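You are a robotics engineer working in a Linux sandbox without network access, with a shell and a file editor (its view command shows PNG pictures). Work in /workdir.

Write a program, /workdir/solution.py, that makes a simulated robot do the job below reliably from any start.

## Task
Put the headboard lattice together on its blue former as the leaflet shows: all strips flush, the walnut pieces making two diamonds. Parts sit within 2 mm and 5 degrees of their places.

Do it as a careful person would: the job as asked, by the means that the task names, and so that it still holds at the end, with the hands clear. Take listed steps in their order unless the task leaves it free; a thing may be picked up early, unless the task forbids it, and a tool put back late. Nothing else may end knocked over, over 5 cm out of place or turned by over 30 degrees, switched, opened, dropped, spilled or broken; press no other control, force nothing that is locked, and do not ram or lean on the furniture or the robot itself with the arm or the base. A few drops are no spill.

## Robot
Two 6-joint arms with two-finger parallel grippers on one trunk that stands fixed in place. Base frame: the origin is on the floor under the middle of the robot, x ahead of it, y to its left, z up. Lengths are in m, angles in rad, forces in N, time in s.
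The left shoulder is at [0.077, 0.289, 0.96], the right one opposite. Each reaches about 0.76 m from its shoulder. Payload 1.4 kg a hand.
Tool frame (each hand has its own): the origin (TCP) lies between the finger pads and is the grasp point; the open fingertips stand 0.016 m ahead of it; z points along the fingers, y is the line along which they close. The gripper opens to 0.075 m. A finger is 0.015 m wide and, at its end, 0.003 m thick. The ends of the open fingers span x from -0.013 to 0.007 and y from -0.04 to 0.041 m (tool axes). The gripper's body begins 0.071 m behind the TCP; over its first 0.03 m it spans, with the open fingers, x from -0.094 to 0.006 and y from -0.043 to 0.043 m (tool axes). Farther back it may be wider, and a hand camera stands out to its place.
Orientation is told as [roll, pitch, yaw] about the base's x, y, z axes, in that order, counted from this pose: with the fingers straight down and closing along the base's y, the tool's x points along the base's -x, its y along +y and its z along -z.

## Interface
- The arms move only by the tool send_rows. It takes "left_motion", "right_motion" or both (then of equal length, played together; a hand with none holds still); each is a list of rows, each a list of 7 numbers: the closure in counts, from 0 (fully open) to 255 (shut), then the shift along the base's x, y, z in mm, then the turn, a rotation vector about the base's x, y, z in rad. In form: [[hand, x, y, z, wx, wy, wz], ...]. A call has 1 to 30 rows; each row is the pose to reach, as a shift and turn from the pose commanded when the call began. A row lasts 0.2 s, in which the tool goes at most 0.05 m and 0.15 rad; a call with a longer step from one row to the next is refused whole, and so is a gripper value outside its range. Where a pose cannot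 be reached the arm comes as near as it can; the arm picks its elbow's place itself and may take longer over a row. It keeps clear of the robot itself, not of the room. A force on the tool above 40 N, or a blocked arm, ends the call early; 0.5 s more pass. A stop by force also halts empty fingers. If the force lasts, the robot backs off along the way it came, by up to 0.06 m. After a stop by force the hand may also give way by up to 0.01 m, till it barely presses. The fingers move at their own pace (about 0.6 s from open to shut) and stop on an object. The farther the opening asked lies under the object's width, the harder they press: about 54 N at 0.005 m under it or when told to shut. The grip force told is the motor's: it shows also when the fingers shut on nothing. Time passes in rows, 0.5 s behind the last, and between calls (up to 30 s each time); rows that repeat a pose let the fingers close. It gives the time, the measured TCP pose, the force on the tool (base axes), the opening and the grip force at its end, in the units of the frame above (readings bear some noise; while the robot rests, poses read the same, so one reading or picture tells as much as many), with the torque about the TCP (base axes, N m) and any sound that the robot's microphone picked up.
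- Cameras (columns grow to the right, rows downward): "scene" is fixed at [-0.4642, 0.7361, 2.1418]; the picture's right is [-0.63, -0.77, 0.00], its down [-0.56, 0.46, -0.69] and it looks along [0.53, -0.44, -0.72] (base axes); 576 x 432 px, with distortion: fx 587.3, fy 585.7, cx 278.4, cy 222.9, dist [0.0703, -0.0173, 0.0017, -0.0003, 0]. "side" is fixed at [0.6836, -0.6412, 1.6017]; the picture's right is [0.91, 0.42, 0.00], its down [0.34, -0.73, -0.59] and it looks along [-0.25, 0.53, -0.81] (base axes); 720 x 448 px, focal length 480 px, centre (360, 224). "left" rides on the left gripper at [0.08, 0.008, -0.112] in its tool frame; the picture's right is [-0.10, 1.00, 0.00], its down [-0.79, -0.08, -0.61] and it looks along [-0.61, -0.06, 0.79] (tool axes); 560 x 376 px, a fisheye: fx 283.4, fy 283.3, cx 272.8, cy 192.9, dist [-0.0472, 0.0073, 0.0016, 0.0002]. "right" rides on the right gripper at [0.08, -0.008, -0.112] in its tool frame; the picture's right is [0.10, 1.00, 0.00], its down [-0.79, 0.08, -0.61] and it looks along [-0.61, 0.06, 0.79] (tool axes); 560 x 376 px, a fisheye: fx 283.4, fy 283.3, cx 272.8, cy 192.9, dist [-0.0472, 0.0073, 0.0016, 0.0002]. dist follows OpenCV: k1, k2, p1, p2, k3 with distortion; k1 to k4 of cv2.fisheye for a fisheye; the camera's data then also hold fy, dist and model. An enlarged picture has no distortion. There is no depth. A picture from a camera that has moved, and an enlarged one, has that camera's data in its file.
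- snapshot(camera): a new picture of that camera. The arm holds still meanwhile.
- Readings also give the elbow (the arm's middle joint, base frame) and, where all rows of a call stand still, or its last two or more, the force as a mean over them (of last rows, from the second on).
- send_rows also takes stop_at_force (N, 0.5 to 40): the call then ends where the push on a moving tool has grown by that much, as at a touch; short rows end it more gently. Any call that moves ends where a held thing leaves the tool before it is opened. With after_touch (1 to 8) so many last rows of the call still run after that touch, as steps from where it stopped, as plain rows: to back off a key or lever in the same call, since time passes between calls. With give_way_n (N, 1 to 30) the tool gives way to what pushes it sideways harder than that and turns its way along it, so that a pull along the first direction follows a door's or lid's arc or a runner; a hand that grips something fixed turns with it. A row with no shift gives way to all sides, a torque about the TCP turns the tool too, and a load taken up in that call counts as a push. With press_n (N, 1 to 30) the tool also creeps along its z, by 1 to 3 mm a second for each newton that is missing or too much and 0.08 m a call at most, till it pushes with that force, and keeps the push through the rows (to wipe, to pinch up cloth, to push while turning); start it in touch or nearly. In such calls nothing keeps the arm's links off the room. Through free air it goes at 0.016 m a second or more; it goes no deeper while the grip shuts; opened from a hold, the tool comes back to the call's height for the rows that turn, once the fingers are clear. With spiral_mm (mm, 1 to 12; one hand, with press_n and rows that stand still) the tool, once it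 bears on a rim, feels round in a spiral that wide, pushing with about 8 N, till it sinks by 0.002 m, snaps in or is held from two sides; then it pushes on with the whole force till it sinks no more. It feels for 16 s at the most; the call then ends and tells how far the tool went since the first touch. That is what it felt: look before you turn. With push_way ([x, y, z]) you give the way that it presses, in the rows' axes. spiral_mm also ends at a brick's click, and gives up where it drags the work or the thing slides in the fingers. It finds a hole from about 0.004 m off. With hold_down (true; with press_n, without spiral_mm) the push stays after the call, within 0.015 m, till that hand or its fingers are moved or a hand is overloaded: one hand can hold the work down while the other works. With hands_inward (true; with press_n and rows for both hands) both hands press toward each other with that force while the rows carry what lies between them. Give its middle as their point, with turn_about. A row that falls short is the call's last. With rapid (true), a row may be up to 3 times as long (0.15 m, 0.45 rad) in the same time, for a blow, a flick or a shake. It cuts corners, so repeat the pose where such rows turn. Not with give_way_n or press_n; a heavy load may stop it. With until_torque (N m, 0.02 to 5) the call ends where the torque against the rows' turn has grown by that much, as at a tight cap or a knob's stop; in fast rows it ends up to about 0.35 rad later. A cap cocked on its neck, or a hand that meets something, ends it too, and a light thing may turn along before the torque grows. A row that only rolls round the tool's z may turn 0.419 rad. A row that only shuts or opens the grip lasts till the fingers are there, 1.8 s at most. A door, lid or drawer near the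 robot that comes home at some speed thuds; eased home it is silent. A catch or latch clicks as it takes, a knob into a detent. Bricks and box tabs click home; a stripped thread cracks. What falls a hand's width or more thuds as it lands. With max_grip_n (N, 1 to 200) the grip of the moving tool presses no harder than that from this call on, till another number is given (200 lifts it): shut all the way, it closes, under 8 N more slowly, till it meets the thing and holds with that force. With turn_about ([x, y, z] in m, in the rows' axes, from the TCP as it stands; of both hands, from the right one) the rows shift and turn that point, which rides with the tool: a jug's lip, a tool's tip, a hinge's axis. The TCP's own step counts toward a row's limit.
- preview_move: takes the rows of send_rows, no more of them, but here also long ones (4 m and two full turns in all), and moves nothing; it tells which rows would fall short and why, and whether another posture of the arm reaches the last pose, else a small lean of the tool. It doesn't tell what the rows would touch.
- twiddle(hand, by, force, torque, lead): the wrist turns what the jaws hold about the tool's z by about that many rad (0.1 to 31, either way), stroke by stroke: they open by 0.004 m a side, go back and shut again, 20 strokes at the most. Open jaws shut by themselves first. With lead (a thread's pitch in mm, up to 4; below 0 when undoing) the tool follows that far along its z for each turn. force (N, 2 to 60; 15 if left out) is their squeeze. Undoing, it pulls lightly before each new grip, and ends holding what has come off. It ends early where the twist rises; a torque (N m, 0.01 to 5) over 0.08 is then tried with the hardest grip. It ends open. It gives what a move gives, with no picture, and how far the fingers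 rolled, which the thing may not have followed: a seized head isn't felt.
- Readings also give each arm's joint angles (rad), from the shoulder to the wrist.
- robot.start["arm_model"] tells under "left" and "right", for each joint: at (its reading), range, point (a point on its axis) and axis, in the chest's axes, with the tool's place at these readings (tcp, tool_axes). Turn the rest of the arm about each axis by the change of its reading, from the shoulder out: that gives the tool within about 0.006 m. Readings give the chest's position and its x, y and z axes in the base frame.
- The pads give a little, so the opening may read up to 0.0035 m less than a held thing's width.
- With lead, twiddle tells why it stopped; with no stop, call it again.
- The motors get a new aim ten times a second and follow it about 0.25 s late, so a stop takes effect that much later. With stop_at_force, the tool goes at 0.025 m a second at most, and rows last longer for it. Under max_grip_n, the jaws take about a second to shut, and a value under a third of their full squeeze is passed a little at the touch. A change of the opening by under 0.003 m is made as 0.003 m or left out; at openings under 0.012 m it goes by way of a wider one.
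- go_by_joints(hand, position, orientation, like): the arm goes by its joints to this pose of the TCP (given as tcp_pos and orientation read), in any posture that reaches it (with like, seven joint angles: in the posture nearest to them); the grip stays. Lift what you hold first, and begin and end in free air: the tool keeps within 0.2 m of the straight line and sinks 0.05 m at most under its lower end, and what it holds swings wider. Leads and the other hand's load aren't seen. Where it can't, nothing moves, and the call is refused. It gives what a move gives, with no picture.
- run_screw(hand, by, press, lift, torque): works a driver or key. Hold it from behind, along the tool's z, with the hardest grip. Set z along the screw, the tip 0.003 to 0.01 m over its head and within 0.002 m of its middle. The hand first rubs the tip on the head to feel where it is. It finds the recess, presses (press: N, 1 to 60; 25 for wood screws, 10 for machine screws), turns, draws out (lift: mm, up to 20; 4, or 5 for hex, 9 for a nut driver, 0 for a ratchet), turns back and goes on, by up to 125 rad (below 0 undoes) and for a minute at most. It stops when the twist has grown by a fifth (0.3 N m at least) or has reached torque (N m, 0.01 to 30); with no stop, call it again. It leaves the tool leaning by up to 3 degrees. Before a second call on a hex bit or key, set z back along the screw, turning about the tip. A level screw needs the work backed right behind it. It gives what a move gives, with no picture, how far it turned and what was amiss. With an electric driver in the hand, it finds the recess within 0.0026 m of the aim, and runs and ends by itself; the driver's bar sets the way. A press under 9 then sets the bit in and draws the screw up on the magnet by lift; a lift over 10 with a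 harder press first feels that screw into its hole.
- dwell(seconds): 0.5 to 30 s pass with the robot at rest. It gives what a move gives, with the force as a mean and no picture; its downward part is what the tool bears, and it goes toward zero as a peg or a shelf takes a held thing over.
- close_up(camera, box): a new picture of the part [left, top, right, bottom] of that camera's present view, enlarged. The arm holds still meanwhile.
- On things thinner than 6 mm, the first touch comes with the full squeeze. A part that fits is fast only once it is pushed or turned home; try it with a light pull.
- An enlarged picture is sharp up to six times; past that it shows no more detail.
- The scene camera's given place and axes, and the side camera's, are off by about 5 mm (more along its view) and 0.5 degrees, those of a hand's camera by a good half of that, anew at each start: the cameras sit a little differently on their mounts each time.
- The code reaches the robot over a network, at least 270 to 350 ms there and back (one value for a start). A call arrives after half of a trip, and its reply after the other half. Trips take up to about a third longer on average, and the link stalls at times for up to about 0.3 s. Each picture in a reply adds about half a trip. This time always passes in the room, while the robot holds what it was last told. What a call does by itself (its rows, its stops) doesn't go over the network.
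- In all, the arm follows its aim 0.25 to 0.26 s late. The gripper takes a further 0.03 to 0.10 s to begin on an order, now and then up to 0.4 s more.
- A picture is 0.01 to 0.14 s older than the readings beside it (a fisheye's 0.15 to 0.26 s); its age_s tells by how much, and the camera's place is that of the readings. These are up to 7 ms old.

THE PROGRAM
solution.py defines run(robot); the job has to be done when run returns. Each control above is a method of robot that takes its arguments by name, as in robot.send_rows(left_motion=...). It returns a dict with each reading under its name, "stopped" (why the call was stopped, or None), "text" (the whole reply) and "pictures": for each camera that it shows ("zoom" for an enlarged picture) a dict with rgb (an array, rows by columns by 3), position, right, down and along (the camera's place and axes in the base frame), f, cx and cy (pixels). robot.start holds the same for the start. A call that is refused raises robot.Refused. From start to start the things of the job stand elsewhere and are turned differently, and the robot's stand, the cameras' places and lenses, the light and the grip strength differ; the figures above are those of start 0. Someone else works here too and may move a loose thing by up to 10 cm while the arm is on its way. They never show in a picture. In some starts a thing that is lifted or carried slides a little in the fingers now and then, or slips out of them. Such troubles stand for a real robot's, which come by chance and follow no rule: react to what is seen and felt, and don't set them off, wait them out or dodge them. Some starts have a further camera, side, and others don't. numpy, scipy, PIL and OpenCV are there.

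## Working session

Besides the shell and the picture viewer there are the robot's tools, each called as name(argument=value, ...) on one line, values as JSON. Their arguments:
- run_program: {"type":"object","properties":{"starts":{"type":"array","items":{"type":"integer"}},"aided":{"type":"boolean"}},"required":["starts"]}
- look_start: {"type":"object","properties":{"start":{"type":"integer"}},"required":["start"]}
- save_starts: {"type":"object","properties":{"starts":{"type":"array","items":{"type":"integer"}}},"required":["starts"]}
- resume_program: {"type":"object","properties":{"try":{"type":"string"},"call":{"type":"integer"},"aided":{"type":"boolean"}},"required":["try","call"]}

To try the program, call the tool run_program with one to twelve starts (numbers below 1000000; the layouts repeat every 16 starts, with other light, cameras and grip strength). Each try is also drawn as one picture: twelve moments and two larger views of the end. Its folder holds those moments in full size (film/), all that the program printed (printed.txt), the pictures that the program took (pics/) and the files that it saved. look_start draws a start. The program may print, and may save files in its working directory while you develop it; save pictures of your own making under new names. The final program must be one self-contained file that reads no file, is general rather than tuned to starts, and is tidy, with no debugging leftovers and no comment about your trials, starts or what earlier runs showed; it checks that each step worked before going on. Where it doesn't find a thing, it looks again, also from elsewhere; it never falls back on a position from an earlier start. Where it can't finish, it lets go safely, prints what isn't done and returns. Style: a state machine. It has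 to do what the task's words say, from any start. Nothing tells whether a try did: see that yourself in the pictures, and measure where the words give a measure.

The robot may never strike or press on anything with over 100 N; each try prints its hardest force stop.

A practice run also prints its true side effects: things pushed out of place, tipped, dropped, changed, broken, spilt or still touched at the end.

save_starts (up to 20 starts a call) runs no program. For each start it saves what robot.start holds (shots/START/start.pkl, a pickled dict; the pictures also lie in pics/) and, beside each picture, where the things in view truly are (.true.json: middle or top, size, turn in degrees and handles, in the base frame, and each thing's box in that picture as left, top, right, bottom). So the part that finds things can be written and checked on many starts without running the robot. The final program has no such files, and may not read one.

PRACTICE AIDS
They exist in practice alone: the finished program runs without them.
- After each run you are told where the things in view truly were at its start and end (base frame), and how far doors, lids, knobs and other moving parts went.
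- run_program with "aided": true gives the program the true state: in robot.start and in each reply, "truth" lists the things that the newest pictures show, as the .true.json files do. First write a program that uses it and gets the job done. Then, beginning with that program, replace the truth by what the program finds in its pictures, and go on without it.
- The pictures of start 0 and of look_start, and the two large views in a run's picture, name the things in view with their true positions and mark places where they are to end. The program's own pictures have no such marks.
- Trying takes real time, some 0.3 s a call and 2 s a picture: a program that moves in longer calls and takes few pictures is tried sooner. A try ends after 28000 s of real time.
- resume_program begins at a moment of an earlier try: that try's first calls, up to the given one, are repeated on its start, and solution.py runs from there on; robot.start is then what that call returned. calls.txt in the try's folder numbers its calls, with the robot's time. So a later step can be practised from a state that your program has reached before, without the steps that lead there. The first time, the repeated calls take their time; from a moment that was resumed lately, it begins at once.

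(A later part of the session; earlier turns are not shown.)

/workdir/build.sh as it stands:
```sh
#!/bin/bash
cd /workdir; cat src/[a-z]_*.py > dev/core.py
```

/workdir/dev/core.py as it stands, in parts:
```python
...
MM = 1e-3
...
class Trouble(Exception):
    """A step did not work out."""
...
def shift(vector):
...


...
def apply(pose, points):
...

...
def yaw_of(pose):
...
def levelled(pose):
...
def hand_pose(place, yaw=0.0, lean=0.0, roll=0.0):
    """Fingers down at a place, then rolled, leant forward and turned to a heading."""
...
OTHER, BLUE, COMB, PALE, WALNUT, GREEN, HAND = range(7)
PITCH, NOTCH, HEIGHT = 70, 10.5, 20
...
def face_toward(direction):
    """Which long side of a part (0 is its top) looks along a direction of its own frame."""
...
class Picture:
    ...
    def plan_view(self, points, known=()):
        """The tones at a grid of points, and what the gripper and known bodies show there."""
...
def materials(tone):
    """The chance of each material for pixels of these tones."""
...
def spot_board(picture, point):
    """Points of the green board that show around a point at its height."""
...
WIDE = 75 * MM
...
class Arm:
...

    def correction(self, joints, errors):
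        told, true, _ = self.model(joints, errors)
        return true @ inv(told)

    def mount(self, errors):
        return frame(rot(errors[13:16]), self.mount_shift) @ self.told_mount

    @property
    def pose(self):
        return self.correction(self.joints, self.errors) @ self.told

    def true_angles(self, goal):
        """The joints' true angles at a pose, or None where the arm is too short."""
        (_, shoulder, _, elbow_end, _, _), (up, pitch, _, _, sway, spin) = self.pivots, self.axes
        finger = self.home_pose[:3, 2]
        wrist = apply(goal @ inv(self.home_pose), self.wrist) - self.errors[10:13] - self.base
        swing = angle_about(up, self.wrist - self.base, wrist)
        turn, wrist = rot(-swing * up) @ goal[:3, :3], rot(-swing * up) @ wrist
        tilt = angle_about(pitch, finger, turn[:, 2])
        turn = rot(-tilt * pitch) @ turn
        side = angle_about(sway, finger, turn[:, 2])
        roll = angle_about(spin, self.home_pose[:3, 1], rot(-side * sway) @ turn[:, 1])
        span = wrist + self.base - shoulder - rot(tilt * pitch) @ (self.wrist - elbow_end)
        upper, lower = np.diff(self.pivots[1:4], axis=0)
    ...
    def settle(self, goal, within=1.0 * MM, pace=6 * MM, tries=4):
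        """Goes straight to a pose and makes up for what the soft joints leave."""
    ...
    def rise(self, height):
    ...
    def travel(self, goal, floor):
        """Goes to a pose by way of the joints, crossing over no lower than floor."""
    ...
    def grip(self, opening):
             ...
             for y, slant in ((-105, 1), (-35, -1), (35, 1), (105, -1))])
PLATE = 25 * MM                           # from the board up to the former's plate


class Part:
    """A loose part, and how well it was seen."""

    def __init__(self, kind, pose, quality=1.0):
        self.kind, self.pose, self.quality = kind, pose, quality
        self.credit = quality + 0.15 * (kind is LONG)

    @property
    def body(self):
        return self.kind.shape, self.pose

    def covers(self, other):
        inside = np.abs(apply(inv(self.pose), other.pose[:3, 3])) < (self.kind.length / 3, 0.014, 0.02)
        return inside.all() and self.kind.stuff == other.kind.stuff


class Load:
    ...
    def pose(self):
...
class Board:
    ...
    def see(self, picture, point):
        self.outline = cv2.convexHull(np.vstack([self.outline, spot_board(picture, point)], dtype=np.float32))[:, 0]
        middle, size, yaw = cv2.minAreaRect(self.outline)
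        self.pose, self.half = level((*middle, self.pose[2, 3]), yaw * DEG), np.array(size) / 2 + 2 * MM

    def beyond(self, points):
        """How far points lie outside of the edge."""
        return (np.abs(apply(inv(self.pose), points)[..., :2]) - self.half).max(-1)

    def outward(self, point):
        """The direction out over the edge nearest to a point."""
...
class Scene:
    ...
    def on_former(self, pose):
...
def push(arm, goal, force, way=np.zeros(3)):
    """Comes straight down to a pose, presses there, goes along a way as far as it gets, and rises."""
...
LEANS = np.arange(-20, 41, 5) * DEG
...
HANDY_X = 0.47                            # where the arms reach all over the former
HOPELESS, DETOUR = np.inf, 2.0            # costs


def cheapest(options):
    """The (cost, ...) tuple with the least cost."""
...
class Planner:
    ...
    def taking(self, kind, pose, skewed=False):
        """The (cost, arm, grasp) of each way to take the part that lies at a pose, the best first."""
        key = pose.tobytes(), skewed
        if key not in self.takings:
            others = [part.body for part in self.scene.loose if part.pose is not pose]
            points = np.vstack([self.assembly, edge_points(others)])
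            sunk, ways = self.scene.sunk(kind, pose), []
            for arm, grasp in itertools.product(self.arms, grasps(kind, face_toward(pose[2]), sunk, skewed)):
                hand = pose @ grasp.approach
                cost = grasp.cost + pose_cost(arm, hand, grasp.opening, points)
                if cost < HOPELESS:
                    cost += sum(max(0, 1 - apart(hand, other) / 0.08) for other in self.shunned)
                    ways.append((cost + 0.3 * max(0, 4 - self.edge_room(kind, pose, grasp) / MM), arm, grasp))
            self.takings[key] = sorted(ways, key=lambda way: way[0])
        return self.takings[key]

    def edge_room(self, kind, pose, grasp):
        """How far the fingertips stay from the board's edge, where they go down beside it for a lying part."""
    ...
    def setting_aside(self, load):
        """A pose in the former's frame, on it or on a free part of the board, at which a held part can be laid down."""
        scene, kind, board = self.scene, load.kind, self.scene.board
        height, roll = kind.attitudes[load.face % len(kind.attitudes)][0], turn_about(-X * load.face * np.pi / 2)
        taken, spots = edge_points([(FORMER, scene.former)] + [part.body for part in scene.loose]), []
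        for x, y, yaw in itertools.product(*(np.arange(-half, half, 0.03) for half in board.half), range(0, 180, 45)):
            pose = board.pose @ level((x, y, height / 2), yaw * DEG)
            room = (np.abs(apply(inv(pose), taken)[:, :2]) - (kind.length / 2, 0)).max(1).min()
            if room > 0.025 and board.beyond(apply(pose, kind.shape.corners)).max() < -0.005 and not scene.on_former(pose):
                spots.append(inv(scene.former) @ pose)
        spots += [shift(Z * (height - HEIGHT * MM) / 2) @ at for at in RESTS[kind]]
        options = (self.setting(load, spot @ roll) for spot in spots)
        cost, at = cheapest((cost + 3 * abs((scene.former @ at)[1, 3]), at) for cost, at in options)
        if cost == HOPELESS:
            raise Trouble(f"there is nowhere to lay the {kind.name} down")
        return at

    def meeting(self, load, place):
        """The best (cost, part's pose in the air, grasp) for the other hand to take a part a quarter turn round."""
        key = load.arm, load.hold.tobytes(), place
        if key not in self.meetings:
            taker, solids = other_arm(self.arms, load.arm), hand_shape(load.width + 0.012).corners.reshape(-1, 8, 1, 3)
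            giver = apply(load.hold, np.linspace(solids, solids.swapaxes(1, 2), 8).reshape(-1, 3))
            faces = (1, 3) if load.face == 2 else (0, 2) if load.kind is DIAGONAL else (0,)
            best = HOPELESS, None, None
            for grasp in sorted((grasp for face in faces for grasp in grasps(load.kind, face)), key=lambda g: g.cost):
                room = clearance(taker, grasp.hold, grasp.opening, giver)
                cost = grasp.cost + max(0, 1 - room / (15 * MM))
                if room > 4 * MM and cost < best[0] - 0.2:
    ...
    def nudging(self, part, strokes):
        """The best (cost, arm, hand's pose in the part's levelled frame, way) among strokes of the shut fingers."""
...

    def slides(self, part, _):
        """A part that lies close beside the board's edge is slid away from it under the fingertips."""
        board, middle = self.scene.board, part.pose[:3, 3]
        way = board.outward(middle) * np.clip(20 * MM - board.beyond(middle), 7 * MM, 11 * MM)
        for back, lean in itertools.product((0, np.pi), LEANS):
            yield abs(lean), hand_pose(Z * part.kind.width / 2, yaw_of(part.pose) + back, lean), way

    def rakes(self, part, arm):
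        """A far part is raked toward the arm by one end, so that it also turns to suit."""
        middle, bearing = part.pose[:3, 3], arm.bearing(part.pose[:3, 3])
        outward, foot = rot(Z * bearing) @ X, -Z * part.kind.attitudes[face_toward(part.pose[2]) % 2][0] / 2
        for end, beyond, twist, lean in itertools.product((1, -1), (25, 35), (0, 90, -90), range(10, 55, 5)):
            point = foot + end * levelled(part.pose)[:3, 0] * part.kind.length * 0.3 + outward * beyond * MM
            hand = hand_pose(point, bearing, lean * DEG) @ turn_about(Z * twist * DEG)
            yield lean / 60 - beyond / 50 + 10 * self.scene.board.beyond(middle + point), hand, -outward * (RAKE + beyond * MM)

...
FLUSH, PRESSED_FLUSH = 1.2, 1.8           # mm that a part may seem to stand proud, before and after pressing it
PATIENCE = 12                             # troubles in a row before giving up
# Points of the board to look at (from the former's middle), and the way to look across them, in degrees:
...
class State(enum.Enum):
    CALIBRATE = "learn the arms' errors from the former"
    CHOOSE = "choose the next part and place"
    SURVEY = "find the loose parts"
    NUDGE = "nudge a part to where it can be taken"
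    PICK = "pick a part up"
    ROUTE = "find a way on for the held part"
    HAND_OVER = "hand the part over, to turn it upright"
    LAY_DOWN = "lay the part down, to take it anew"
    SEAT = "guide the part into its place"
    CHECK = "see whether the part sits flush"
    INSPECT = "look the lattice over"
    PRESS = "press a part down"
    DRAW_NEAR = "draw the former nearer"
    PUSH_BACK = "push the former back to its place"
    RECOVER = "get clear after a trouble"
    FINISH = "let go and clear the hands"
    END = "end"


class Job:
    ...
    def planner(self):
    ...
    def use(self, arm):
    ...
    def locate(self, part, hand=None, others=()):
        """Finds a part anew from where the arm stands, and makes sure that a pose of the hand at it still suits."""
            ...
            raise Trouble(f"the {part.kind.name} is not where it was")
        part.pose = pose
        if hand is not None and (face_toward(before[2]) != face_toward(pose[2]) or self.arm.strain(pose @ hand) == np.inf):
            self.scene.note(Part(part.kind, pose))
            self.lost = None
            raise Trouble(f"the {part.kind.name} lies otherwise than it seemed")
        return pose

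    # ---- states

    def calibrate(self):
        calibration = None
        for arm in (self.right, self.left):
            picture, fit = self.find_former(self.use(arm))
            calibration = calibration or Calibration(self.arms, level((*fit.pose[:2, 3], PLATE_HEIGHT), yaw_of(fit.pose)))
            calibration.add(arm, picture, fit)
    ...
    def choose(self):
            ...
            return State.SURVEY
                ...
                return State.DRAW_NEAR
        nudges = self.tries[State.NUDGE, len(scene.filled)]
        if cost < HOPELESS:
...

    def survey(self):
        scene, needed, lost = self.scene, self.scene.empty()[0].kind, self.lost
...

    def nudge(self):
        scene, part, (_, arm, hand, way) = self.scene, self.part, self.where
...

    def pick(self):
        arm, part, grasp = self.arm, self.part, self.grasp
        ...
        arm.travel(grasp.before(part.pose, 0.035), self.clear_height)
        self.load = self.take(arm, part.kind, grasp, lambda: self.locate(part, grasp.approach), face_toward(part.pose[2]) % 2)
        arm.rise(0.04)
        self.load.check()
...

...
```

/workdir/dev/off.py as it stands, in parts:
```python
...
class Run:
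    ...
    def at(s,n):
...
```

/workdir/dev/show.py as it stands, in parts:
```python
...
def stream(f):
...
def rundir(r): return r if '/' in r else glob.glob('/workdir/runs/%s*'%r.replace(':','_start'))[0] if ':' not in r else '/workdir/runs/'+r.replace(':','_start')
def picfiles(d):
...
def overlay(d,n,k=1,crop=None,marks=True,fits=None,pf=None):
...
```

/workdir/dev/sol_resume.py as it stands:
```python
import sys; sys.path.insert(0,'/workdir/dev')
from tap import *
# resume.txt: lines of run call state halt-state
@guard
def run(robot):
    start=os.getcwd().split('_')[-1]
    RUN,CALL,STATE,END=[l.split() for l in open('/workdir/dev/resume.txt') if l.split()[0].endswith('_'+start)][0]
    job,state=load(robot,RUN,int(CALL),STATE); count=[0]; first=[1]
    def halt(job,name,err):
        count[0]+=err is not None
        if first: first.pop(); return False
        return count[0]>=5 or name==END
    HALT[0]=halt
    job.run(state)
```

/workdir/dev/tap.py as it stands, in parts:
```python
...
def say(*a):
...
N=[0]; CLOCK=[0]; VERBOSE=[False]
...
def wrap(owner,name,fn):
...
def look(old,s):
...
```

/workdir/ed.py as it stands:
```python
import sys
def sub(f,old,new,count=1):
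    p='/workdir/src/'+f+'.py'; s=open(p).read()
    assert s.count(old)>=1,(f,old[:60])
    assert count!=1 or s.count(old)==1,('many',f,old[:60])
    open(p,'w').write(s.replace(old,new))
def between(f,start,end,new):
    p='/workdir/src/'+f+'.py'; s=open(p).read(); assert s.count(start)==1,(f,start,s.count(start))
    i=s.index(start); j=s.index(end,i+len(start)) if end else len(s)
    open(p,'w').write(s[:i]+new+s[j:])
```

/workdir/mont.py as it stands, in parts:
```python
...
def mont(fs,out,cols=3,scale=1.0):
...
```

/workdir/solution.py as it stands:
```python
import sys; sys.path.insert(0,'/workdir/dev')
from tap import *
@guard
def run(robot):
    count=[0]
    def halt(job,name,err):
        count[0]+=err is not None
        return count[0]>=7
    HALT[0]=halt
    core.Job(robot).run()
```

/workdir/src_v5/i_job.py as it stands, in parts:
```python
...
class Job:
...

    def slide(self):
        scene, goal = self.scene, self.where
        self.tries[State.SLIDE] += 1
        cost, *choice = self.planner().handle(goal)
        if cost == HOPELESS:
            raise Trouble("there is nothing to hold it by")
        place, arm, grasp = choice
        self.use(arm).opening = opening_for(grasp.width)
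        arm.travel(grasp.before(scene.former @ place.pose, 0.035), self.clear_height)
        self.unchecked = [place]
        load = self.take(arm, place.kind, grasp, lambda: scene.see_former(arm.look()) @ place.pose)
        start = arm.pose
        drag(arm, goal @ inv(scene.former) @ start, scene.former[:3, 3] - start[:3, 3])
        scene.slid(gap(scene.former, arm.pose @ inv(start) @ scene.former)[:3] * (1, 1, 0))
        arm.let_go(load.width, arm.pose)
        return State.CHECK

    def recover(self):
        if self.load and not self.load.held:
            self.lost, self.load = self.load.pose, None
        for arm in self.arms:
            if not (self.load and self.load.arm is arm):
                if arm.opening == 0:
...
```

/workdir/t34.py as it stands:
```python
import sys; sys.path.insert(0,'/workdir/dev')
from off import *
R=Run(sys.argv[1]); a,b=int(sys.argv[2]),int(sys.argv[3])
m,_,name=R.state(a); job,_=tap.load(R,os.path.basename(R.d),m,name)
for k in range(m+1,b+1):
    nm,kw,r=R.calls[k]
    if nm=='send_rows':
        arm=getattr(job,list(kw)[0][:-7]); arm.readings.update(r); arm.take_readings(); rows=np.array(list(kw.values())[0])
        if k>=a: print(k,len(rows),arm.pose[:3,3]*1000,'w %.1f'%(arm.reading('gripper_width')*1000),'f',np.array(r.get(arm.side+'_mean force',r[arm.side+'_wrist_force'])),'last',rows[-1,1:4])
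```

```bash
cd /workdir && cat src/c_vision.py
```

```text
# ---------------------------------------------------------------- vision

# log(red / green) and log(blue / green) of each material
CHROMA = {BLUE: (-0.27, 0.22), COMB: (0.21, -0.21), PALE: (0.02, -0.115),
          WALNUT: (0.22, -0.15), GREEN: (-0.17, -0.05), HAND: (-0.02, 0.02)}
SHEEN = np.array([-0.13, 0.17])            # how far the walnut's chroma can fade where it is dark
BOARD_BRIGHTNESS = 4.85                   # log(green) to which the exposure is evened out
FISHEYE_FOCAL = 283


class Lens:
    """A hand camera's fisheye, or the plain lens of an enlarged picture."""

    def __init__(self, data):
        self.fisheye = data.get("model") == "fisheye"
        self.focal = np.array([data["f"], data.get("fy", data["f"])])
        self.centre = np.array([data["cx"], data["cy"]]) - 0.5 * self.fisheye
        self.series = np.r_[data["dist"][3::-1], 1] if self.fisheye else None

    def project(self, points):
        if not self.fisheye:
            return points[..., :2] / np.maximum(points[..., 2:], 1e-6) * self.focal + self.centre
        radius = np.hypot(points[..., 0], points[..., 1]) + 1e-12
        angle = np.arctan2(radius, points[..., 2])
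        bent = angle * np.polyval(self.series, angle ** 2)
        return points[..., :2] * (bent / radius)[..., None] * self.focal + self.centre


class Picture:
    """A hand camera's picture, with the camera's pose and what the gripper hides."""

    def __init__(self, rgb, lens, pose, hand, cast_of_light):
        self.rgb, self.lens, self.pose, self.hand = rgb, lens, pose, hand
        self.colour = cv2.GaussianBlur(rgb.astype(np.float32), (0, 0), 0.7)
        red, green, blue = np.moveaxis(np.log(self.colour + 8), 2, 0)
        tone = np.dstack([red - green - cast_of_light[0], blue - green - cast_of_light[1], green])
        glare = np.clip((self.colour[..., :2].min(2, keepdims=True) - 230) / 15, 0, 1)
        tone[..., :2] += glare * (CHROMA[PALE] - tone[..., :2])
        board = tone[np.abs(tone[..., :2] - CHROMA[GREEN]).max(2) < 0.07, 2]
        if len(board) > 0.03 * green.size:
            tone[..., 2] -= np.clip(np.percentile(board, 75) - BOARD_BRIGHTNESS, -0.3, 0.5)
        self.tone = tone.astype(np.float32)
        lit = cv2.blur(self.colour.max(2), (3, 3)) > 3
        self.lit = cv2.erode(lit.astype(np.uint8), np.ones((7, 7)), borderValue=0)

    def local(self, bodies):
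        """Bodies in the camera's frame."""
        return [(shape, inv(self.pose) @ pose) for shape, pose in bodies]

    @staticmethod
    def read(image, pixels):
        flat = pixels.reshape(-1, pixels.shape[-2], 2).astype(np.float32)
        values = cv2.remap(image, flat, None, cv2.INTER_LINEAR, borderMode=cv2.BORDER_REPLICATE)
        return values.reshape(pixels.shape[:-1] + image.shape[2:])

    def in_view(self, points):
        return (points[..., 2] > 0.02) & (self.read(self.lit, self.lens.project(points)) > 0)

    def plan_view(self, points, known=()):
        """The tones at a grid of points, and what the gripper and known bodies show there."""
        points = apply(inv(self.pose), points)
        stuff = cast(self.local([self.hand, *known]), unit(points.reshape(-1, 3)))[1].reshape(points.shape[:-1])
        return self.read(self.tone, self.lens.project(points)), np.where(self.in_view(points), stuff, HAND)


def materials(tone):
    """The chance of each material for pixels of these tones."""
    chroma, score = tone[..., :2], np.full(tone.shape[:-1] + (7,), -4.5, np.float32)
    faded = np.clip((chroma - CHROMA[WALNUT]) @ SHEEN / (SHEEN @ SHEEN), 0, np.clip((4.7 - tone[..., 2]) / 0.8, 0, 1))
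    for stuff, centre in {**CHROMA, WALNUT: CHROMA[WALNUT] + faded[..., None] * SHEEN}.items():
        score[..., stuff] = -((chroma - centre) ** 2).sum(-1) / (2 * 0.05 ** 2)
    score[..., COMB] -= 6 * np.maximum(4.4 - tone[..., 2], 0)
    score[..., PALE] -= 6 * np.maximum(3.9 - tone[..., 2], 0)
    score[..., WALNUT] -= 8 * np.maximum(tone[..., 2] - 4.6, 0)
    score[..., HAND] -= 10 * np.maximum(tone[..., 2] - 5.3, 0)
    chance = np.exp(score - score.max(-1, keepdims=True))
    return chance / chance.sum(-1, keepdims=True)


class Edges:
    """The points of a model's edges that should show in a picture."""

    def __init__(self, picture, bodies, others, every):
        points = np.vstack([apply(pose, shape.points[::every]) for shape, pose in bodies])
        ways = np.vstack([shape.ways[::every] @ pose[:3, :3].T for shape, pose in bodies])
        keep = picture.in_view(points[None])[0]
        points, ways = points[keep], ways[keep]
        distance = np.linalg.norm(points, axis=1)
        across = np.cross(unit(points), ways)
        pixel = distance / picture.lens.focal[0]
        aside = unit(across) * pixel[:, None]
        before, after = (cast(bodies + others, unit(points + side * aside)) for side in (-1, 1))
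        nearest = np.minimum(before[0], after[0])
        keep = ((nearest > distance - 0.8 * MM - 3 * pixel) & (nearest < distance + 10 * MM)
                & (np.linalg.norm(across, axis=1) > 0.3) & (before[1] != HAND) & (after[1] != HAND)
                & ((before[1] != after[1]) | ((before[2] * after[2]).sum(1) < 0.9)))
        self.points, self.before, self.after = points[keep], before[1][keep], after[1][keep]
        self.brighter = np.round((after[2] - before[2])[keep] @ picture.pose[2, :3])
        self.pixels = picture.lens.project(self.points)
        flow = np.stack([picture.lens.project(self.points + 1e-5 * axis) - self.pixels
                         for axis in np.eye(3)], -1) / 1e-5
        self.along = unit(np.einsum("nij,nj->ni", flow, ways[keep]))
        normal = self.along[:, ::-1] * (-1, 1)
        rate = np.einsum("ni,nij->nj", normal, flow)
        side = np.sign((rate * across[keep]).sum(1))[:, None]
        self.normal, self.rate = normal * side, rate * side

    def search(self, picture, radius):
        """How far off (px) the picture has each edge, and how sure that is."""
        close = radius < 6
        step = 0.5 if close else 1.0
        band = round(np.clip(radius / 3, 2, 5) / step)
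        reach = int(radius / step) + band
        offsets = np.arange(-reach, reach + 1) * step
        lines = self.pixels[:, None] + offsets[:, None] * self.normal[:, None]
        lines = lines + np.multiply.outer((-1.2, 0, 1.2), self.along[:, None])
        chance = materials(picture.read(picture.tone, lines).mean(0))
        chance[..., WALNUT] += chance[..., COMB]
        colour = picture.read(picture.colour, lines).mean(0)
        rows, inner = np.arange(len(colour)), np.arange(band, len(offsets) - band)
        first, second = chance[rows, :, self.before], chance[rows, :, self.after]
        first, second = (np.where(self.before[:, None] == OTHER, 1 - second, first),
                         np.where(self.after[:, None] == OTHER, 1 - first, second))

        def means(values):
            total = np.cumsum(np.pad(values, ((0, 0), (1, 0))), 1) / band
            return total[:, inner] - total[:, inner - band], total[:, inner + band + 1] - total[:, inner + 1]

        change = -np.subtract(*means(second - first)) / 2
        lighter = -np.subtract(*means(np.log(colour[..., 1] + 8))) * self.brighter[:, None]
        crease = np.minimum(*means(first)) * np.where(self.brighter[:, None], np.clip(lighter / 0.4, 0, 1), 0.3 * close)
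        score = np.where((self.before == self.after)[:, None], crease, 0.1 * close + np.clip(change, 0, 1))
        slope = np.linalg.norm(np.gradient(colour, step, axis=1), axis=2)
        peak = (slope[:, inner] >= slope[:, inner - 1]) & (slope[:, inner] > slope[:, inner + 1])
        contrast = np.minimum(slope[:, inner] / (colour[:, inner].mean(2) + 15) / 0.06, 1)
        score = score * contrast * peak * np.exp(-0.5 * (offsets[inner] / radius) ** 2)
        best, score = inner[score.argmax(1)], score.max(1)
        a, b, c = (slope[rows, best + k] for k in (-1, 0, 1))
        found = offsets[best] + step * np.clip((a - c) / (2 * (a - 2 * b + c) - 1e-9), -1, 1)
        return found, np.where(score > 0.06, np.minimum(2 * score, 1), 0)


class Fit:
    """Moves a rigid group of (shape, pose in the group) until its edges lie on the picture's.

    doubt tells how far off the guess may be (shift and turn along the group's own axes),
    radius how far to search at first, in pixels of the fisheye.
    """

    def __init__(self, picture, group, guess, doubt, others=(), radius=12):
        others = picture.local([picture.hand, *others])
        start = pose = inv(picture.pose) @ guess
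        axes = np.kron(np.eye(2), start[:3, :3])
        prior = axes @ np.diag(np.asarray(doubt, float) ** -2) @ axes.T
        self.pose, self.quality, self.count = guess, 0.0, 0
        widest = radius * picture.lens.focal[0] / FISHEYE_FOCAL
        tolerance = 1 if picture.lens.fisheye else np.clip(0.6 * MM * picture.lens.focal[0] / np.linalg.norm(start[:3, 3]), 1.5, 3)
        for radius in np.geomspace(widest, 1 + tolerance, int(np.log(widest) / 0.45) + 1):
            every = 2 if radius > 6 and group[0][0] is not DIAGONAL.shape else 1
            edges = Edges(picture, [(shape, pose @ at) for shape, at in group], others, every)
            if len(edges.points) < 8:
                return
            found, sure = edges.search(picture, radius)
            rates = np.c_[edges.rate, np.cross(edges.points - pose[:3, 3], edges.rate)]
            step = np.zeros(6)
            for scale in np.geomspace(radius, max(0.4, radius / 6), 6):
                weight = sure / (1 + ((rates @ step - found) / scale) ** 2) ** 2 / (2 * scale) ** 2
                self.information = rates.T @ (rates * weight[:, None])
                step = np.linalg.solve(self.information + prior,
                                       rates.T @ (weight * found) - prior @ gap(start, pose))
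            pose = moved(pose, step)
        clear = (edges.before != edges.after) | (edges.brighter != 0)
        self.seen, self.pose = pose, picture.pose @ pose
        self.spread = axes.T @ np.linalg.inv(self.information + prior) @ axes
        good = (sure * (np.abs(rates @ step - found) < tolerance))[clear]
        self.count, self.quality = good.sum(), good.sum() / max(clear.sum(), 8)
        self.pixels, self.good = edges.pixels[clear], good  # DEV


def grid_around(middle, half, cell):
    steps = np.arange(-half, half + cell / 2, cell)
    return np.stack(np.meshgrid(steps, steps, [0.0]), -1)[:, :, 0] + middle


def best_matches(evidence, grid, template, yaws, size, count):
    """The level poses at which template(along, across) agrees best with a plan view."""
    cell = grid[0, 1, 0] - grid[0, 0, 0]
    steps = np.arange(-round(size / cell), round(size / cell) + 1) * cell
    xs, ys = np.meshgrid(steps, steps)
    best, heading = np.full(evidence.shape, -np.inf, np.float32), np.zeros(evidence.shape)
    for yaw in yaws:
        kernel = template(np.abs(xs * np.cos(yaw) + ys * np.sin(yaw)), np.abs(ys * np.cos(yaw) - xs * np.sin(yaw)))
        score = cv2.filter2D(evidence.astype(np.float32), -1, kernel.astype(np.float32), borderType=cv2.BORDER_CONSTANT)
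        heading[score > best] = yaw
        best = np.maximum(best, score)
    matches = []
    for _ in range(count):
        at = np.unravel_index(best.argmax(), best.shape)
        matches.append((float(best[at]), level(grid[at], heading[at])))
        local = np.abs(apply(inv(matches[-1][1]), grid))
        best[(local[..., 0] < 0.7 * size) & (local[..., 1] < 12 * MM)] = -np.inf
    return matches


def spot_former(picture, height):
    """A rough pose of the former, or None; its plate is much bluer than the rest, in whatever light."""
    grid = grid_around(np.array([0.5, 0.0, height]), 0.5, 5 * MM)
    tone, stuff = picture.plan_view(grid)
    blueness, visible = tone[..., 1] - tone[..., 0], stuff != HAND
    blueness -= np.median(blueness[visible & (grid[..., 0] > 0.25)])

    def template(x, y):
        inside = (x < 0.095) & (y < 0.15)
        return inside / inside.sum()

    evidence = np.clip((blueness - 0.2) / 0.08, -0.5, 1) * visible
    score, pose = best_matches(evidence, grid, template, np.arange(-90, 90, 4) * DEG, 0.18, 1)[0]
    return pose if score > 0.3 else None


def colour_cast(picture, former):
    """How much the plate's colour in a picture differs from the expected one."""
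    points = apply(inv(picture.pose) @ former, grid_around(np.zeros(3), 0.08, 0.008))
    tones, colours = (picture.read(image, picture.lens.project(points)) for image in (picture.tone, picture.colour))
    blueness = np.where(picture.in_view(points), tones[..., 1] - tones[..., 0], -1)
    plate = tones[(blueness > np.percentile(blueness, 80) - 0.15) & (colours.max(-1) < 250)]
    return np.median(plate[:, :2], 0) - CHROMA[BLUE] if len(plate) > 30 else np.zeros(2)


def spot_board(picture, point):
    """Points of the green board that show around a point at its height."""
    grid = grid_around(point, 0.24, 2 * MM)
    tone, stuff = picture.plan_view(grid)
    green = ((materials(tone)[..., GREEN] > 0.5) & (stuff != HAND)).astype(np.uint8)
    _, labels, stats, _ = cv2.connectedComponentsWithStats(cv2.morphologyEx(green, cv2.MORPH_OPEN, np.ones((5, 5))))
    return grid[(labels > 0) & (stats[labels, cv2.CC_STAT_AREA] > 400), :2]


def spot_parts(picture, kind, middle, half, known):
    """Rough poses of bars of this kind's size and colour within a square."""
    grid = grid_around(middle, half, 2.5 * MM)
    tone, stuff = picture.plan_view(grid, known)
    evidence = materials(tone)[..., kind.stuff] * ~np.isin(stuff, (HAND, COMB, kind.stuff))
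    if kind.stuff == PALE:
        evidence *= np.clip((tone[..., 2] - 4.7) / 0.3, 0, 1)

    def template(along, across):
        bar = (along < kind.length / 2) & (across < 4 * MM)
        flanks = (along < kind.length / 2) & (across > 15 * MM) & (across < 22 * MM)
        beyond = (along > kind.length / 2 + 8 * MM) & (along < kind.length / 2 + 25 * MM) & (across < 4 * MM)
        return bar / bar.sum() - 0.7 * flanks / flanks.sum() - 0.5 * beyond / beyond.sum()

    yaws = np.arange(-np.pi / 2, np.pi / 2, 8 * MM / kind.length)
    matches = best_matches(evidence, grid, template, yaws, kind.length / 2 + 25 * MM, 12)
    return [pose for score, pose in matches if score > 0.2]


def fit_loose(picture, kind, guess, known):
    """Fits a part that may stand on the board or the bench, or lean from one to the other."""
    doubt = (0.01, 0.008, 0.008, 0.05, 0.1, 0.1) if kind is DIAGONAL else (0.01, 0.008, 0.008, 0.03, 0.03, 0.05)
    return Fit(picture, [(kind.shape, np.eye(4))], guess, doubt, known)


def likeliest(fits):
    """The best fit; a part is more likely to stand as it was laid out."""
    return max(fits, key=lambda fit: fit.quality + np.interp(fit.pose[2, 2], (-1, 0, 1), (-0.1, 0, 0.05)))


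def end_marks(picture, kind, pose, known):
    """For each end of a part, how clearly its wood stops there (about 1), or nan where that is hidden."""
    marks, bodies = [], [*known, (kind.shape, pose)]
    for side in (1, -1):
        points = np.array([[(side * (kind.length / 2 + along * MM), y * MM, z * MM) for y in (-2, 2) for z in (-8, 0, 8)]
                           for along in (-14, -10, -6, 5, 8, 11)])
        tone, stuff = picture.plan_view(apply(pose, points), bodies)
        chance = materials(tone)
        wood = chance[..., kind.stuff] + chance[..., COMB]
        inner, outer = wood[:3][stuff[:3] == kind.stuff], wood[3:][~np.isin(stuff[3:], (HAND, COMB, kind.stuff))]
        marks.append(inner.mean() - outer.mean() if min(len(inner), len(outer)) > 2 else np.nan)
    return np.array(marks)


def find_parts(picture, kind, middle, half, known, rises=(0.0,)):
    """The fits of the whole parts of a kind, in whatever attitude, that lie around a point or on these levels above it."""
    fits, eye, share = [], picture.pose[:3, 3], 0.5 if kind is DIAGONAL else 1
    for spot in spot_parts(picture, kind, middle + Z * (np.mean(rises) + share * HEIGHT * MM), half, known):
        tries = []
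        for rise, (height, roll) in itertools.product(rises, kind.attitudes):
            floor = middle[2] + rise
            place = eye + (spot[:3, 3] - eye) * (floor + share * height - eye[2]) / (spot[2, 3] - eye[2])
            guess = level((*place[:2], floor + height / 2), yaw_of(spot)) @ roll
            tries.append(fit_loose(picture, kind, guess, known))
        best = likeliest(tries)
        fresh = all(np.linalg.norm(gap(fit.pose, best.pose)[:3]) > 0.01 for fit in fits)
        marks = np.nan_to_num(end_marks(picture, kind, best.pose, known), nan=0.3 * (len(rises) > 1))
        if fresh and best.quality > 0.42 and (marks > 0.9 - 0.8 * best.quality).all():
            fits.append(best)
    return fits


def spot_fingertip(picture, near):
    """The pixel of a dark fingertip that points up the picture before the blue plate, or None."""
    steps = np.arange(-22, 22, 0.25)
    pixels = np.stack(np.meshgrid(steps, steps), -1) + near
    blue = picture.read(picture.colour, pixels)[..., 2]
    dark, light = np.percentile(blue, (2, 60))
    _, labels = cv2.connectedComponents((blue < dark + 0.4 * (light - dark)).astype(np.uint8))
    rows, columns = np.nonzero(labels == np.bincount(labels[-1][labels[-1] > 0], minlength=2)[1:].argmax() + 1)
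    if light < 1.8 * dark or len(rows) < 400 or rows.min() < 8:
        return None
    top = rows < rows.min() + 12
    return pixels[rows[top], columns[top]].mean(0) if np.ptp(columns[top]) < 40 else None
```

```bash
cd /workdir && python t34.py 042:56 430 439 | cut -c1-160;  python t34.py 042:49 511 520 | cut -c1-160; python t34.py 042:57 427 435 | cut -c1-160; python - <<'EOF'
import sys; sys.path.insert(0,'/workdir/dev')
from show import *
ims=[]
for r,ns in (('042:56',(431,434,444,470)),('042:57',(428,430)),('042:50',(421,424)),('042:61',(429,453,478,481))):
    d=rundir(r); pf=picfiles(d)
    ims+=[overlay(d,n,0.6,None,0,None,pf) for n in ns]
mont(ims,'/workdir/v/a.png',4,1.0)
EOF
```

```text
430 24 [ 460.8 -381.3  778.5] w 27.2 f [ 0.1 -0.1 -0.2] last [ -48.9 -418.2  -42.7]
432 6 [ 462.5 -385.8  754.4] w 26.9 f [0.2 1.2 3.1] last [  0.2  -7.1 -26.9]
433 2 [ 462.5 -385.8  753.3] w 26.9 f [1.6 1.7 2.4] last [-0.8 -2.4 -2.6]
435 6 [ 464.6 -383.5  741.3] w 26.9 f [0.2 2.9 6.3] last [ -0.7  -3.5 -21.9]
436 3 [ 464.8 -384.1  740.4] w 26.6 f [-3.1  4.1 11.5] last [-2.5 -5.2 -9.9]
437 7 [ 465.4 -385.5  739. ] w 26.6 f [-2.2  4.  17.8] last [ -2.8  -4.7 -16. ]
438 2 [ 465.2 -393.9  738.7] w 0.0 f [-3.   2.8 18. ] last [0. 0. 0.]
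439 2 [ 465.6 -390.3  742.2] w 10.1 f [1.3 0.1 0.7] last [0. 0. 0.]
511 17 [ 526.8 -370.5  776. ] w 27.2 f [-1.   0.4  0.7] last [ 265.3   92.1 -188.2]
513 5 [ 528.4 -367.   753. ] w 27.2 f [-0.1  0.6  0.6] last [  0.3   2.1 -21.9]
514 2 [ 528.2 -367.4  753.1] w 27.2 f [-0.9  1.1  0.8] last [-0.9 -1.4  1.3]
516 6 [ 525.6 -367.9  738.2] w 27.2 f [-0.2 -0.3  3.1] last [ -2.2   0.1 -21.8]
517 3 [ 525.7 -367.7  737.8] w 27.2 f [-2.2  1.   6.1] last [ 0.6  0.4 -6.6]
518 6 [ 526.  -366.9  737.4] w 27.2 f [-4.3  0.4 10.4] last [  0.5   0.3 -13.3]
519 2 [ 527.9 -367.3  736.6] w 0.0 f [-2.9  0.4  9.2] last [0. 0. 0.]
520 2 [ 530.3 -366.2  736.8] w 10.0 f [-0.4  0.1  8.1] last [0. 0. 0.]
427 25 [ 480.  -470.3  774.3] w 27.0 f [0.4 0.6 0.5] last [ -46.4 -331.4  -40.3]
429 5 [ 479.4 -472.8  751.2] w 27.0 f [ 0.1 -0.3  1.5] last [ -2.1  -1.9 -23.5]
431 6 [ 477.  -471.7  732.9] w 27.0 f [-1.   1.3  1.7] last [ -1.9   1.1 -20.3]
432 2 [ 477.2 -471.4  732.8] w 26.9 f [-0.8  0.9  2.6] last [ 0.3 -0.2 -2. ]
433 4 [ 476.9 -472.2  732.3] w 26.9 f [-3.5  0.9  6.8] last [ 0.1 -0.5 -8.9]
434 2 [ 477.5 -474.4  731.7] w 19.0 f [-2.1  1.   5.6] last [0. 0. 0.]
435 6 [ 473.9 -473.3  750.2] w 19.0 f [ 0.8 -0.3 -0.7] last [ 0.1 -0.1 40.1]
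```

View /workdir/v/a.png

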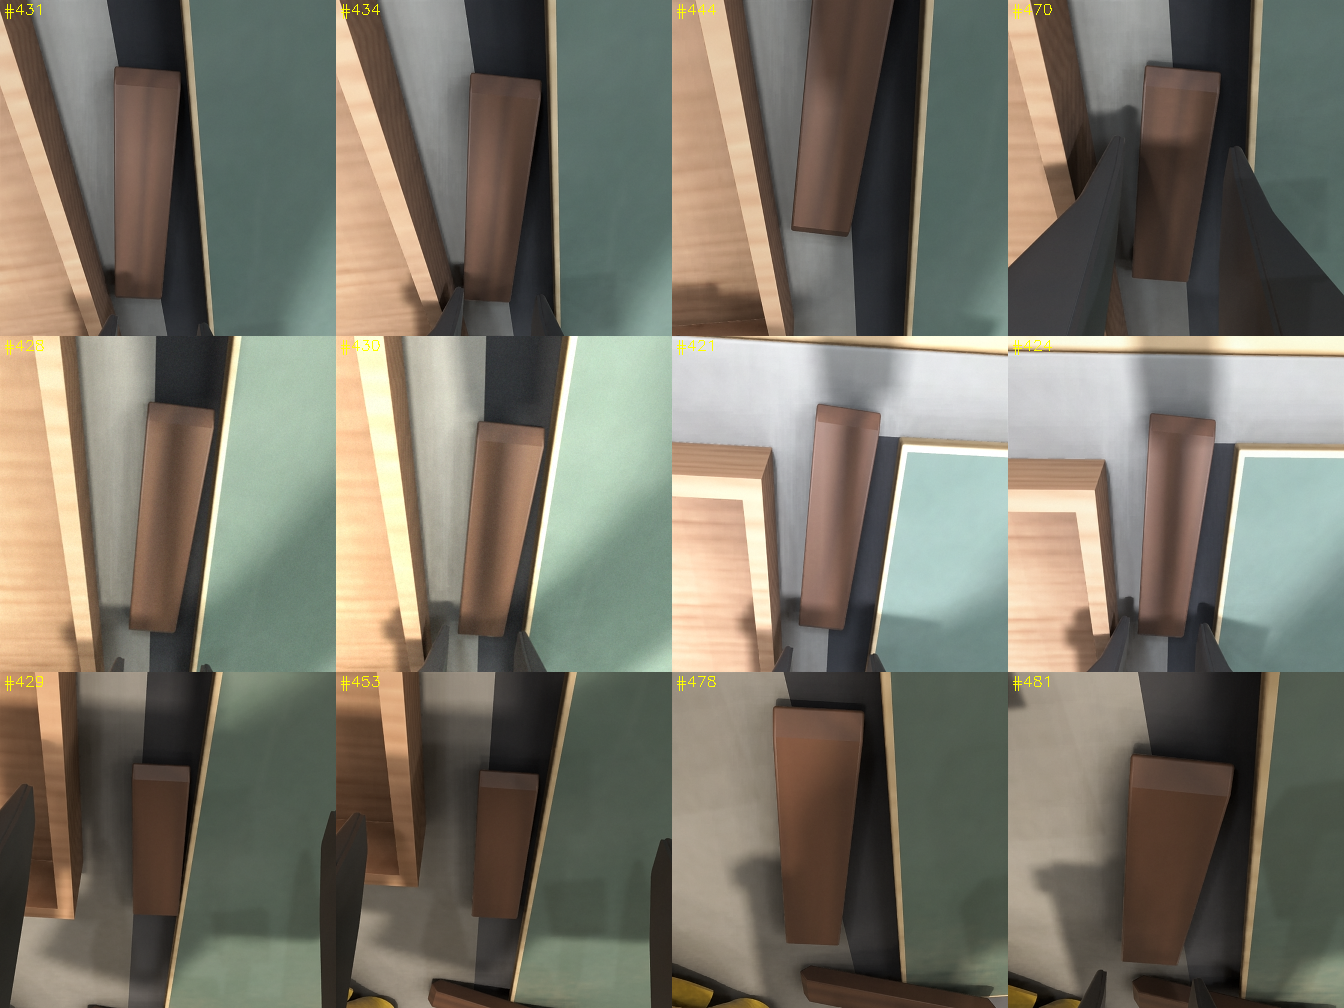

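```bash
cd /workdir && cat > t46.py <<'EOF'
import sys; sys.path.insert(0,'dev')
from off import *
for spec in sys.argv[1:]:
    r,n=spec.rsplit(':',1); R=Run(r); n=int(n)
    job,arm,pic=R.at(n)
    fs=[f for f in stream(R.d+'/fits.pkl') if f['n']==n and f['name']=='diag']; f=max(fs,key=lambda f:f['q']); pose=f['pose']
    b=job.scene.board; p=pose[:3,3]+Z*5*MM; out=b.outward(p)
    steps=np.arange(0,40,1.)*MM
    grid=p-np.outer(steps,out)[None]+np.outer(np.linspace(-20,20,9)*MM,np.cross(Z,out))[:,None]
    tone,stuff=pic.plan_view(grid); g=materials(tone)[...,GREEN]*(stuff!=HAND)
    pts=spot_board(pic,p); d=(p[:2]-pts)@out[:2]; near=np.abs((p[:2]-pts)@np.cross(Z,out)[:2])<0.02
    print(spec,'q%.2f'%f['q'],'beyond %.1f'%(b.beyond(p)*1000),'spot %.1f'%(d[near].min()*1000 if near.any() else -1),''.join(str(min(9,int(v*10))) for v in g.mean(0)))
EOF
python t46.py 042:49:{512,515,527,554,587,592,609,637} 042:56:{431,434,444,470} 042:57:{428,430} 042:50:{421,424} 042:61:{429,453,478,481}
```

```text
042:49:512 q0.71 beyond 16.2 spot 15.8 0000000000000009999999999999999999999999
042:49:515 q0.79 beyond 15.7 spot 15.8 0000000000000009999999999999999999999999
042:49:527 q0.73 beyond 11.4 spot 13.7 0000000000000099999999999999999999999999
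042:49:554 q0.85 beyond 8.8 spot 13.8 0000000000000999999999999999999999999999
042:49:587 q0.68 beyond 7.0 spot 12.0 0000000000007999999999999999999999999999
042:49:592 q0.89 beyond 8.3 spot 12.0 0000000000003999999999999999999999999999
042:49:609 q0.91 beyond 7.3 spot 12.0 0000000000005999999999999999999999999999
042:49:637 q0.73 beyond 7.7 spot 13.7 0000000000000199999999999999999999999999
042:56:431 q0.73 beyond 22.0 spot 23.9 0000000000000000000000099999999999999999
042:56:434 q0.76 beyond 23.2 spot 23.9 0000000000000000000000099999999999999999
042:56:444 q0.92 beyond 22.7 spot 25.9 0000000000000000000000000888888888888888
042:56:470 q0.81 beyond 24.0 spot -1.0 0000000000000000000000000012233444455556
042:57:428 q0.67 beyond 14.1 spot 17.9 0000000000000000007999999999999999999999
042:57:430 q0.70 beyond 14.0 spot 17.8 0000000000000000007999999999999999999999
042:50:421 q0.82 beyond 19.4 spot 23.8 0000000000000000000000099999999999999999
042:50:424 q0.83 beyond 19.8 spot 23.8 0000000000000000000000099999999999999999
042:61:429 q0.65 beyond 7.9 spot 12.0 0000000000004999999999999999999999999999
042:61:453 q0.79 beyond 9.3 spot 15.8 0000000000000009999999999999999999999999
042:61:478 q0.89 beyond 19.3 spot 25.8 0000000000000000000000000099999999999999
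042:61:481 q0.86 beyond 19.0 spot 25.8 0000000000000000000000000099999999999999
```

```bash
cd /workdir && cat > /tmp/e3.py <<'EOF'
from ed import *
sub('f_scene', '''    """A loose part, and how well it was seen."""

''', '''    """A loose part, and how well it was seen."""

    gauged = False                        # whether its distance from the board's edge has been seen from close by

''')
sub('f_scene', '''    def covers(self, other):''', '''    @property
    def lying(self):
        return face_toward(self.pose[2]) % 2 == 1

    @property
    def corners(self):
        return apply(self.pose, self.kind.shape.corners)

    def covers(self, other):''')
sub('f_scene', '''    def beyond(self, points):''', '''    def align(self, picture, point):
        """Sets the nearest edge to where a close picture shows it, beside a point at the board's height."""
        outward, offsets = self.outward(point), point[:2] - spot_board(picture, point)
        distances = offsets[np.linalg.norm(offsets, axis=1) < 0.04] @ outward[:2]
        if len(distances):
            self.pose = shift(outward * (self.beyond(point) - distances.min() + RIM)) @ self.pose

    def beyond(self, points):''')
sub('f_scene', "np.array(size) / 2 + 2 * MM", "np.array(size) / 2 + RIM")
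sub('f_scene', '''PLATE = 25 * MM                           # from the board up to the former's plate
''', '''PLATE = 25 * MM                           # from the board up to the former's plate
RIM = 3 * MM                              # of bare wood round the board's green
''')
sub('h_plan', '''                    ways.append((cost + 0.3 * max(0, 4 - self.edge_room(kind, pose, grasp) / MM), arm, grasp))''',
 '''                    cost += np.interp(self.edge_room(kind, pose, grasp) / MM, *EDGE_COSTS)
                    ways.append((cost, arm, grasp))''')
sub('h_plan', '''HOPELESS, DETOUR = np.inf, 2.0            # costs
''', '''HOPELESS, DETOUR = np.inf, 2.0            # costs
# Beside the board the fingertips are to just clear its edge (mm, cost): farther out stand the bench's other things.
EDGE_COSTS = (-12, -1.5, 1.5, 9, 25), (3, 0, 0, 1, 0)
''')
between('h_plan', "    def slides(self", "    def rakes(self", '''    def slides(self, part, _):
        """A part that lies close beside the board's edge is slid away from it under the fingertips."""
        way = self.scene.board.outward(part.pose[:3, 3]) * 0.01
        for back, lean in itertools.product((0, np.pi), LEANS):
            yield abs(lean), hand_pose(Z * part.kind.width / 2, yaw_of(part.pose) + back, lean), way

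''')
sub('i_job', '''    NUDGE = "nudge a part to where it can be taken"
''', '''    SLIDE = "slide a part clear of the board's edge"
    RAKE = "rake a far part nearer"
''')
between('i_job', "        nudges = self.tries[State.NUDGE", "    def survey(self)", '''        if cost == HOPELESS:
            self.part = min(parts, key=lambda part: part.pose[0, 3])
            self.where = planner.nudging(self.part, planner.rakes)
            if self.where and self.tries[State.RAKE, len(scene.filled)] < 4 and not scene.on_former(self.part.pose):
                return State.RAKE
            scene.loose = [part for part in scene.loose if part not in parts]
            raise Trouble(f"no {places[0].kind.name} can be brought to its place")
        if not self.part.gauged and planner.edge_room(self.part.kind, self.part.pose, self.grasp) < 14 * MM:
            self.where = planner.nudging(self.part, planner.slides)
            if self.where:
                return State.SLIDE
        self.use(arm)
        return State.PICK

''')
between('i_job', "    def nudge(self):", "    def pick(self):", '''    def slide(self):
        board, part = self.scene.board, self.part
        self.scene.loose.remove(part)
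        for force in (2.5, 4, 6, None):
            start = self.stand_over()
            top = part.pose[:3, 3] + Z * part.kind.width / 2
            board.align(self.arm.look(part.corners), top)
            lack = part.kind.attitudes[0][0] / 2 + FINGER_ROOM - board.beyond(top)
            if lack < 3 * MM or not (force and part.lying):
                break
            self.stroke(start, force, board.outward(top) * lack)
        part.gauged, self.lost = True, None
        self.scene.loose.append(part)
        return State.CHOOSE

    def rake(self):
        self.tries[State.RAKE, len(self.scene.filled)] += 1
        self.scene.loose.remove(self.part)
        self.stroke(self.stand_over(), 2.5, self.where[-1])
        return State.CHOOSE

''')
sub('i_job', '''    # ---- states
''', '''    def stand_over(self):
        """Takes the open hand over the part that is to be nudged, and tells the pose at which the stroke begins."""
        _, arm, hand, _ = self.where
        self.lost, self.use(arm).opening = self.part.pose, WIDE
        arm.travel(shift(Z * 0.04) @ levelled(self.part.pose) @ hand, self.clear_height)
        return levelled(self.locate(self.part)) @ hand

    def stroke(self, start, force, way):
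        """Nudges the part along a way with the shut fingers."""
        self.arm.grip(0)
        self.arm.settle(shift(Z * 0.02) @ start, 2 * MM)
        push(self.arm, start, force, way)
        self.arm.rise(0.035)
        self.lost = self.part.pose = shift(way * 0.7) @ self.part.pose

    # ---- states
''')
sub('i_job', "face_toward(part.pose[2]) % 2)\n", "part.lying)\n")
sub('i_job', "lack = part.kind.attitudes[0][0] / 2 + FINGER_ROOM", "lack = HEIGHT / 2 * MM + FINGER_ROOM")
sub('i_job', '''PATIENCE = 12 ''', '''FINGER_ROOM = 8 * MM                      # between the board's edge and a part that lies beside it
PATIENCE = 12 ''')
sub('h_plan', "part.kind.attitudes[face_toward(part.pose[2]) % 2][0]", "part.kind.attitudes[part.lying][0]")
EOF
PYTHONPATH=. python /tmp/e3.py && ./build.sh && python t45.py 042:49:509 && cat > dev/resume.txt <<'EOF'
042_start49 509 choose seat
042_start61 427 choose seat
042_start56 429 choose seat
042_start57 426 choose seat
042_start59 336 seat check
EOF
cp dev/sol_resume.py solution.py; cat >> dev/tap.py <<'EOF'
def align(old,b,pic,p):
    a=b.beyond(p); old(b,pic,p); say('#%-4d edge %.1f -> %.1f'%(N[0],a*1000,b.beyond(p)*1000))
wrap(core.Board,'align',align)
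EOF
```

```text
042:49:509 [501 -367 738 y-1 up0.0] beyond 16.7 room [np.float64(-0.9), np.float64(-0.9), np.float64(-0.9)]
    (np.float64(0.11), 'right', array([0. , 0. , 4.6]), array([ 0.1, -0. , -1. ]), array([  0.1, -10. ,  -0. ]))
```

resume_program(try="042_start49", call=509)

```text
start 49: the program ran to its end; ended at 1341 s after 62 calls; force stops 0; side effects: la brace4 is still touched; picture: runs/043_start49/film.png
truly, at the start (base frame, m): long lattice strip middle [0.4, 0.0, 0.749], turned -90.0 degrees; long lattice strip middle [0.441, 0.0, 0.749], turned -90.0 degrees; long lattice strip middle [0.482, 0.0, 0.749], turned -90.0 degrees; short lattice strip middle [0.55, 0.216, 0.749], turned -90.0 degrees; short lattice strip middle [0.55, 0.256, 0.749], turned -90.0 degrees; short lattice strip middle [0.55, 0.296, 0.749], turned -90.0 degrees; short lattice strip middle [0.55, 0.336, 0.749], turned -90.0 degrees; short lattice strip middle [0.55, 0.376, 0.749], turned -90.0 degrees; walnut diagonal middle [0.427, -0.294, 0.749], turned -89.0 degrees; walnut diagonal middle [0.616, -0.344, 0.749], turned 9.0 degrees; walnut diagonal middle [0.49, -0.296, 0.749], turned 0.0 degrees; walnut diagonal middle [0.384, -0.258, 0.749], turned -83.0 degrees; walnut diagonal middle [0.497, -0.373, 0.734], turned -4.0 degrees; walnut diagonal middle [0.448, -0.199, 0.749], turned -9.0 degrees; walnut diagonal middle [0.689, -0.225, 0.749], turned 171.0 degrees; walnut diagonal middle [0.695, -0.296, 0.749], turned 6.0 degrees
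truly, at the end (base frame, m): long lattice strip middle [0.54, 0.012, 0.774], turned -89.0 degrees; long lattice strip middle [0.4, 0.01, 0.774], turned -89.0 degrees; long lattice strip middle [0.47, 0.011, 0.774], turned -89.0 degrees; short lattice strip middle [0.469, 0.081, 0.774], turned -89.0 degrees; short lattice strip middle [0.47, 0.011, 0.774], turned -89.0 degrees; short lattice strip middle [0.471, -0.059, 0.774], turned -89.0 degrees; short lattice strip middle [0.472, -0.129, 0.774], turned -89.0 degrees; short lattice strip middle [0.468, 0.151, 0.774], turned -89.0 degrees; walnut diagonal middle [0.435, -0.025, 0.774], turned 46.0 degrees; walnut diagonal middle [0.433, 0.115, 0.774], turned 46.0 degrees; walnut diagonal middle [0.436, -0.095, 0.774], turned -44.0 degrees; walnut diagonal middle [0.506, -0.094, 0.774], turned 46.0 degrees; walnut diagonal middle [0.333, -0.066, 0.873], turned -4.0 degrees; walnut diagonal middle [0.434, 0.046, 0.774], turned -44.0 degrees; walnut diagonal middle [0.505, -0.024, 0.774], turned 135.0 degrees; walnut diagonal middle [0.504, 0.047, 0.774], turned 46.0 degrees
```

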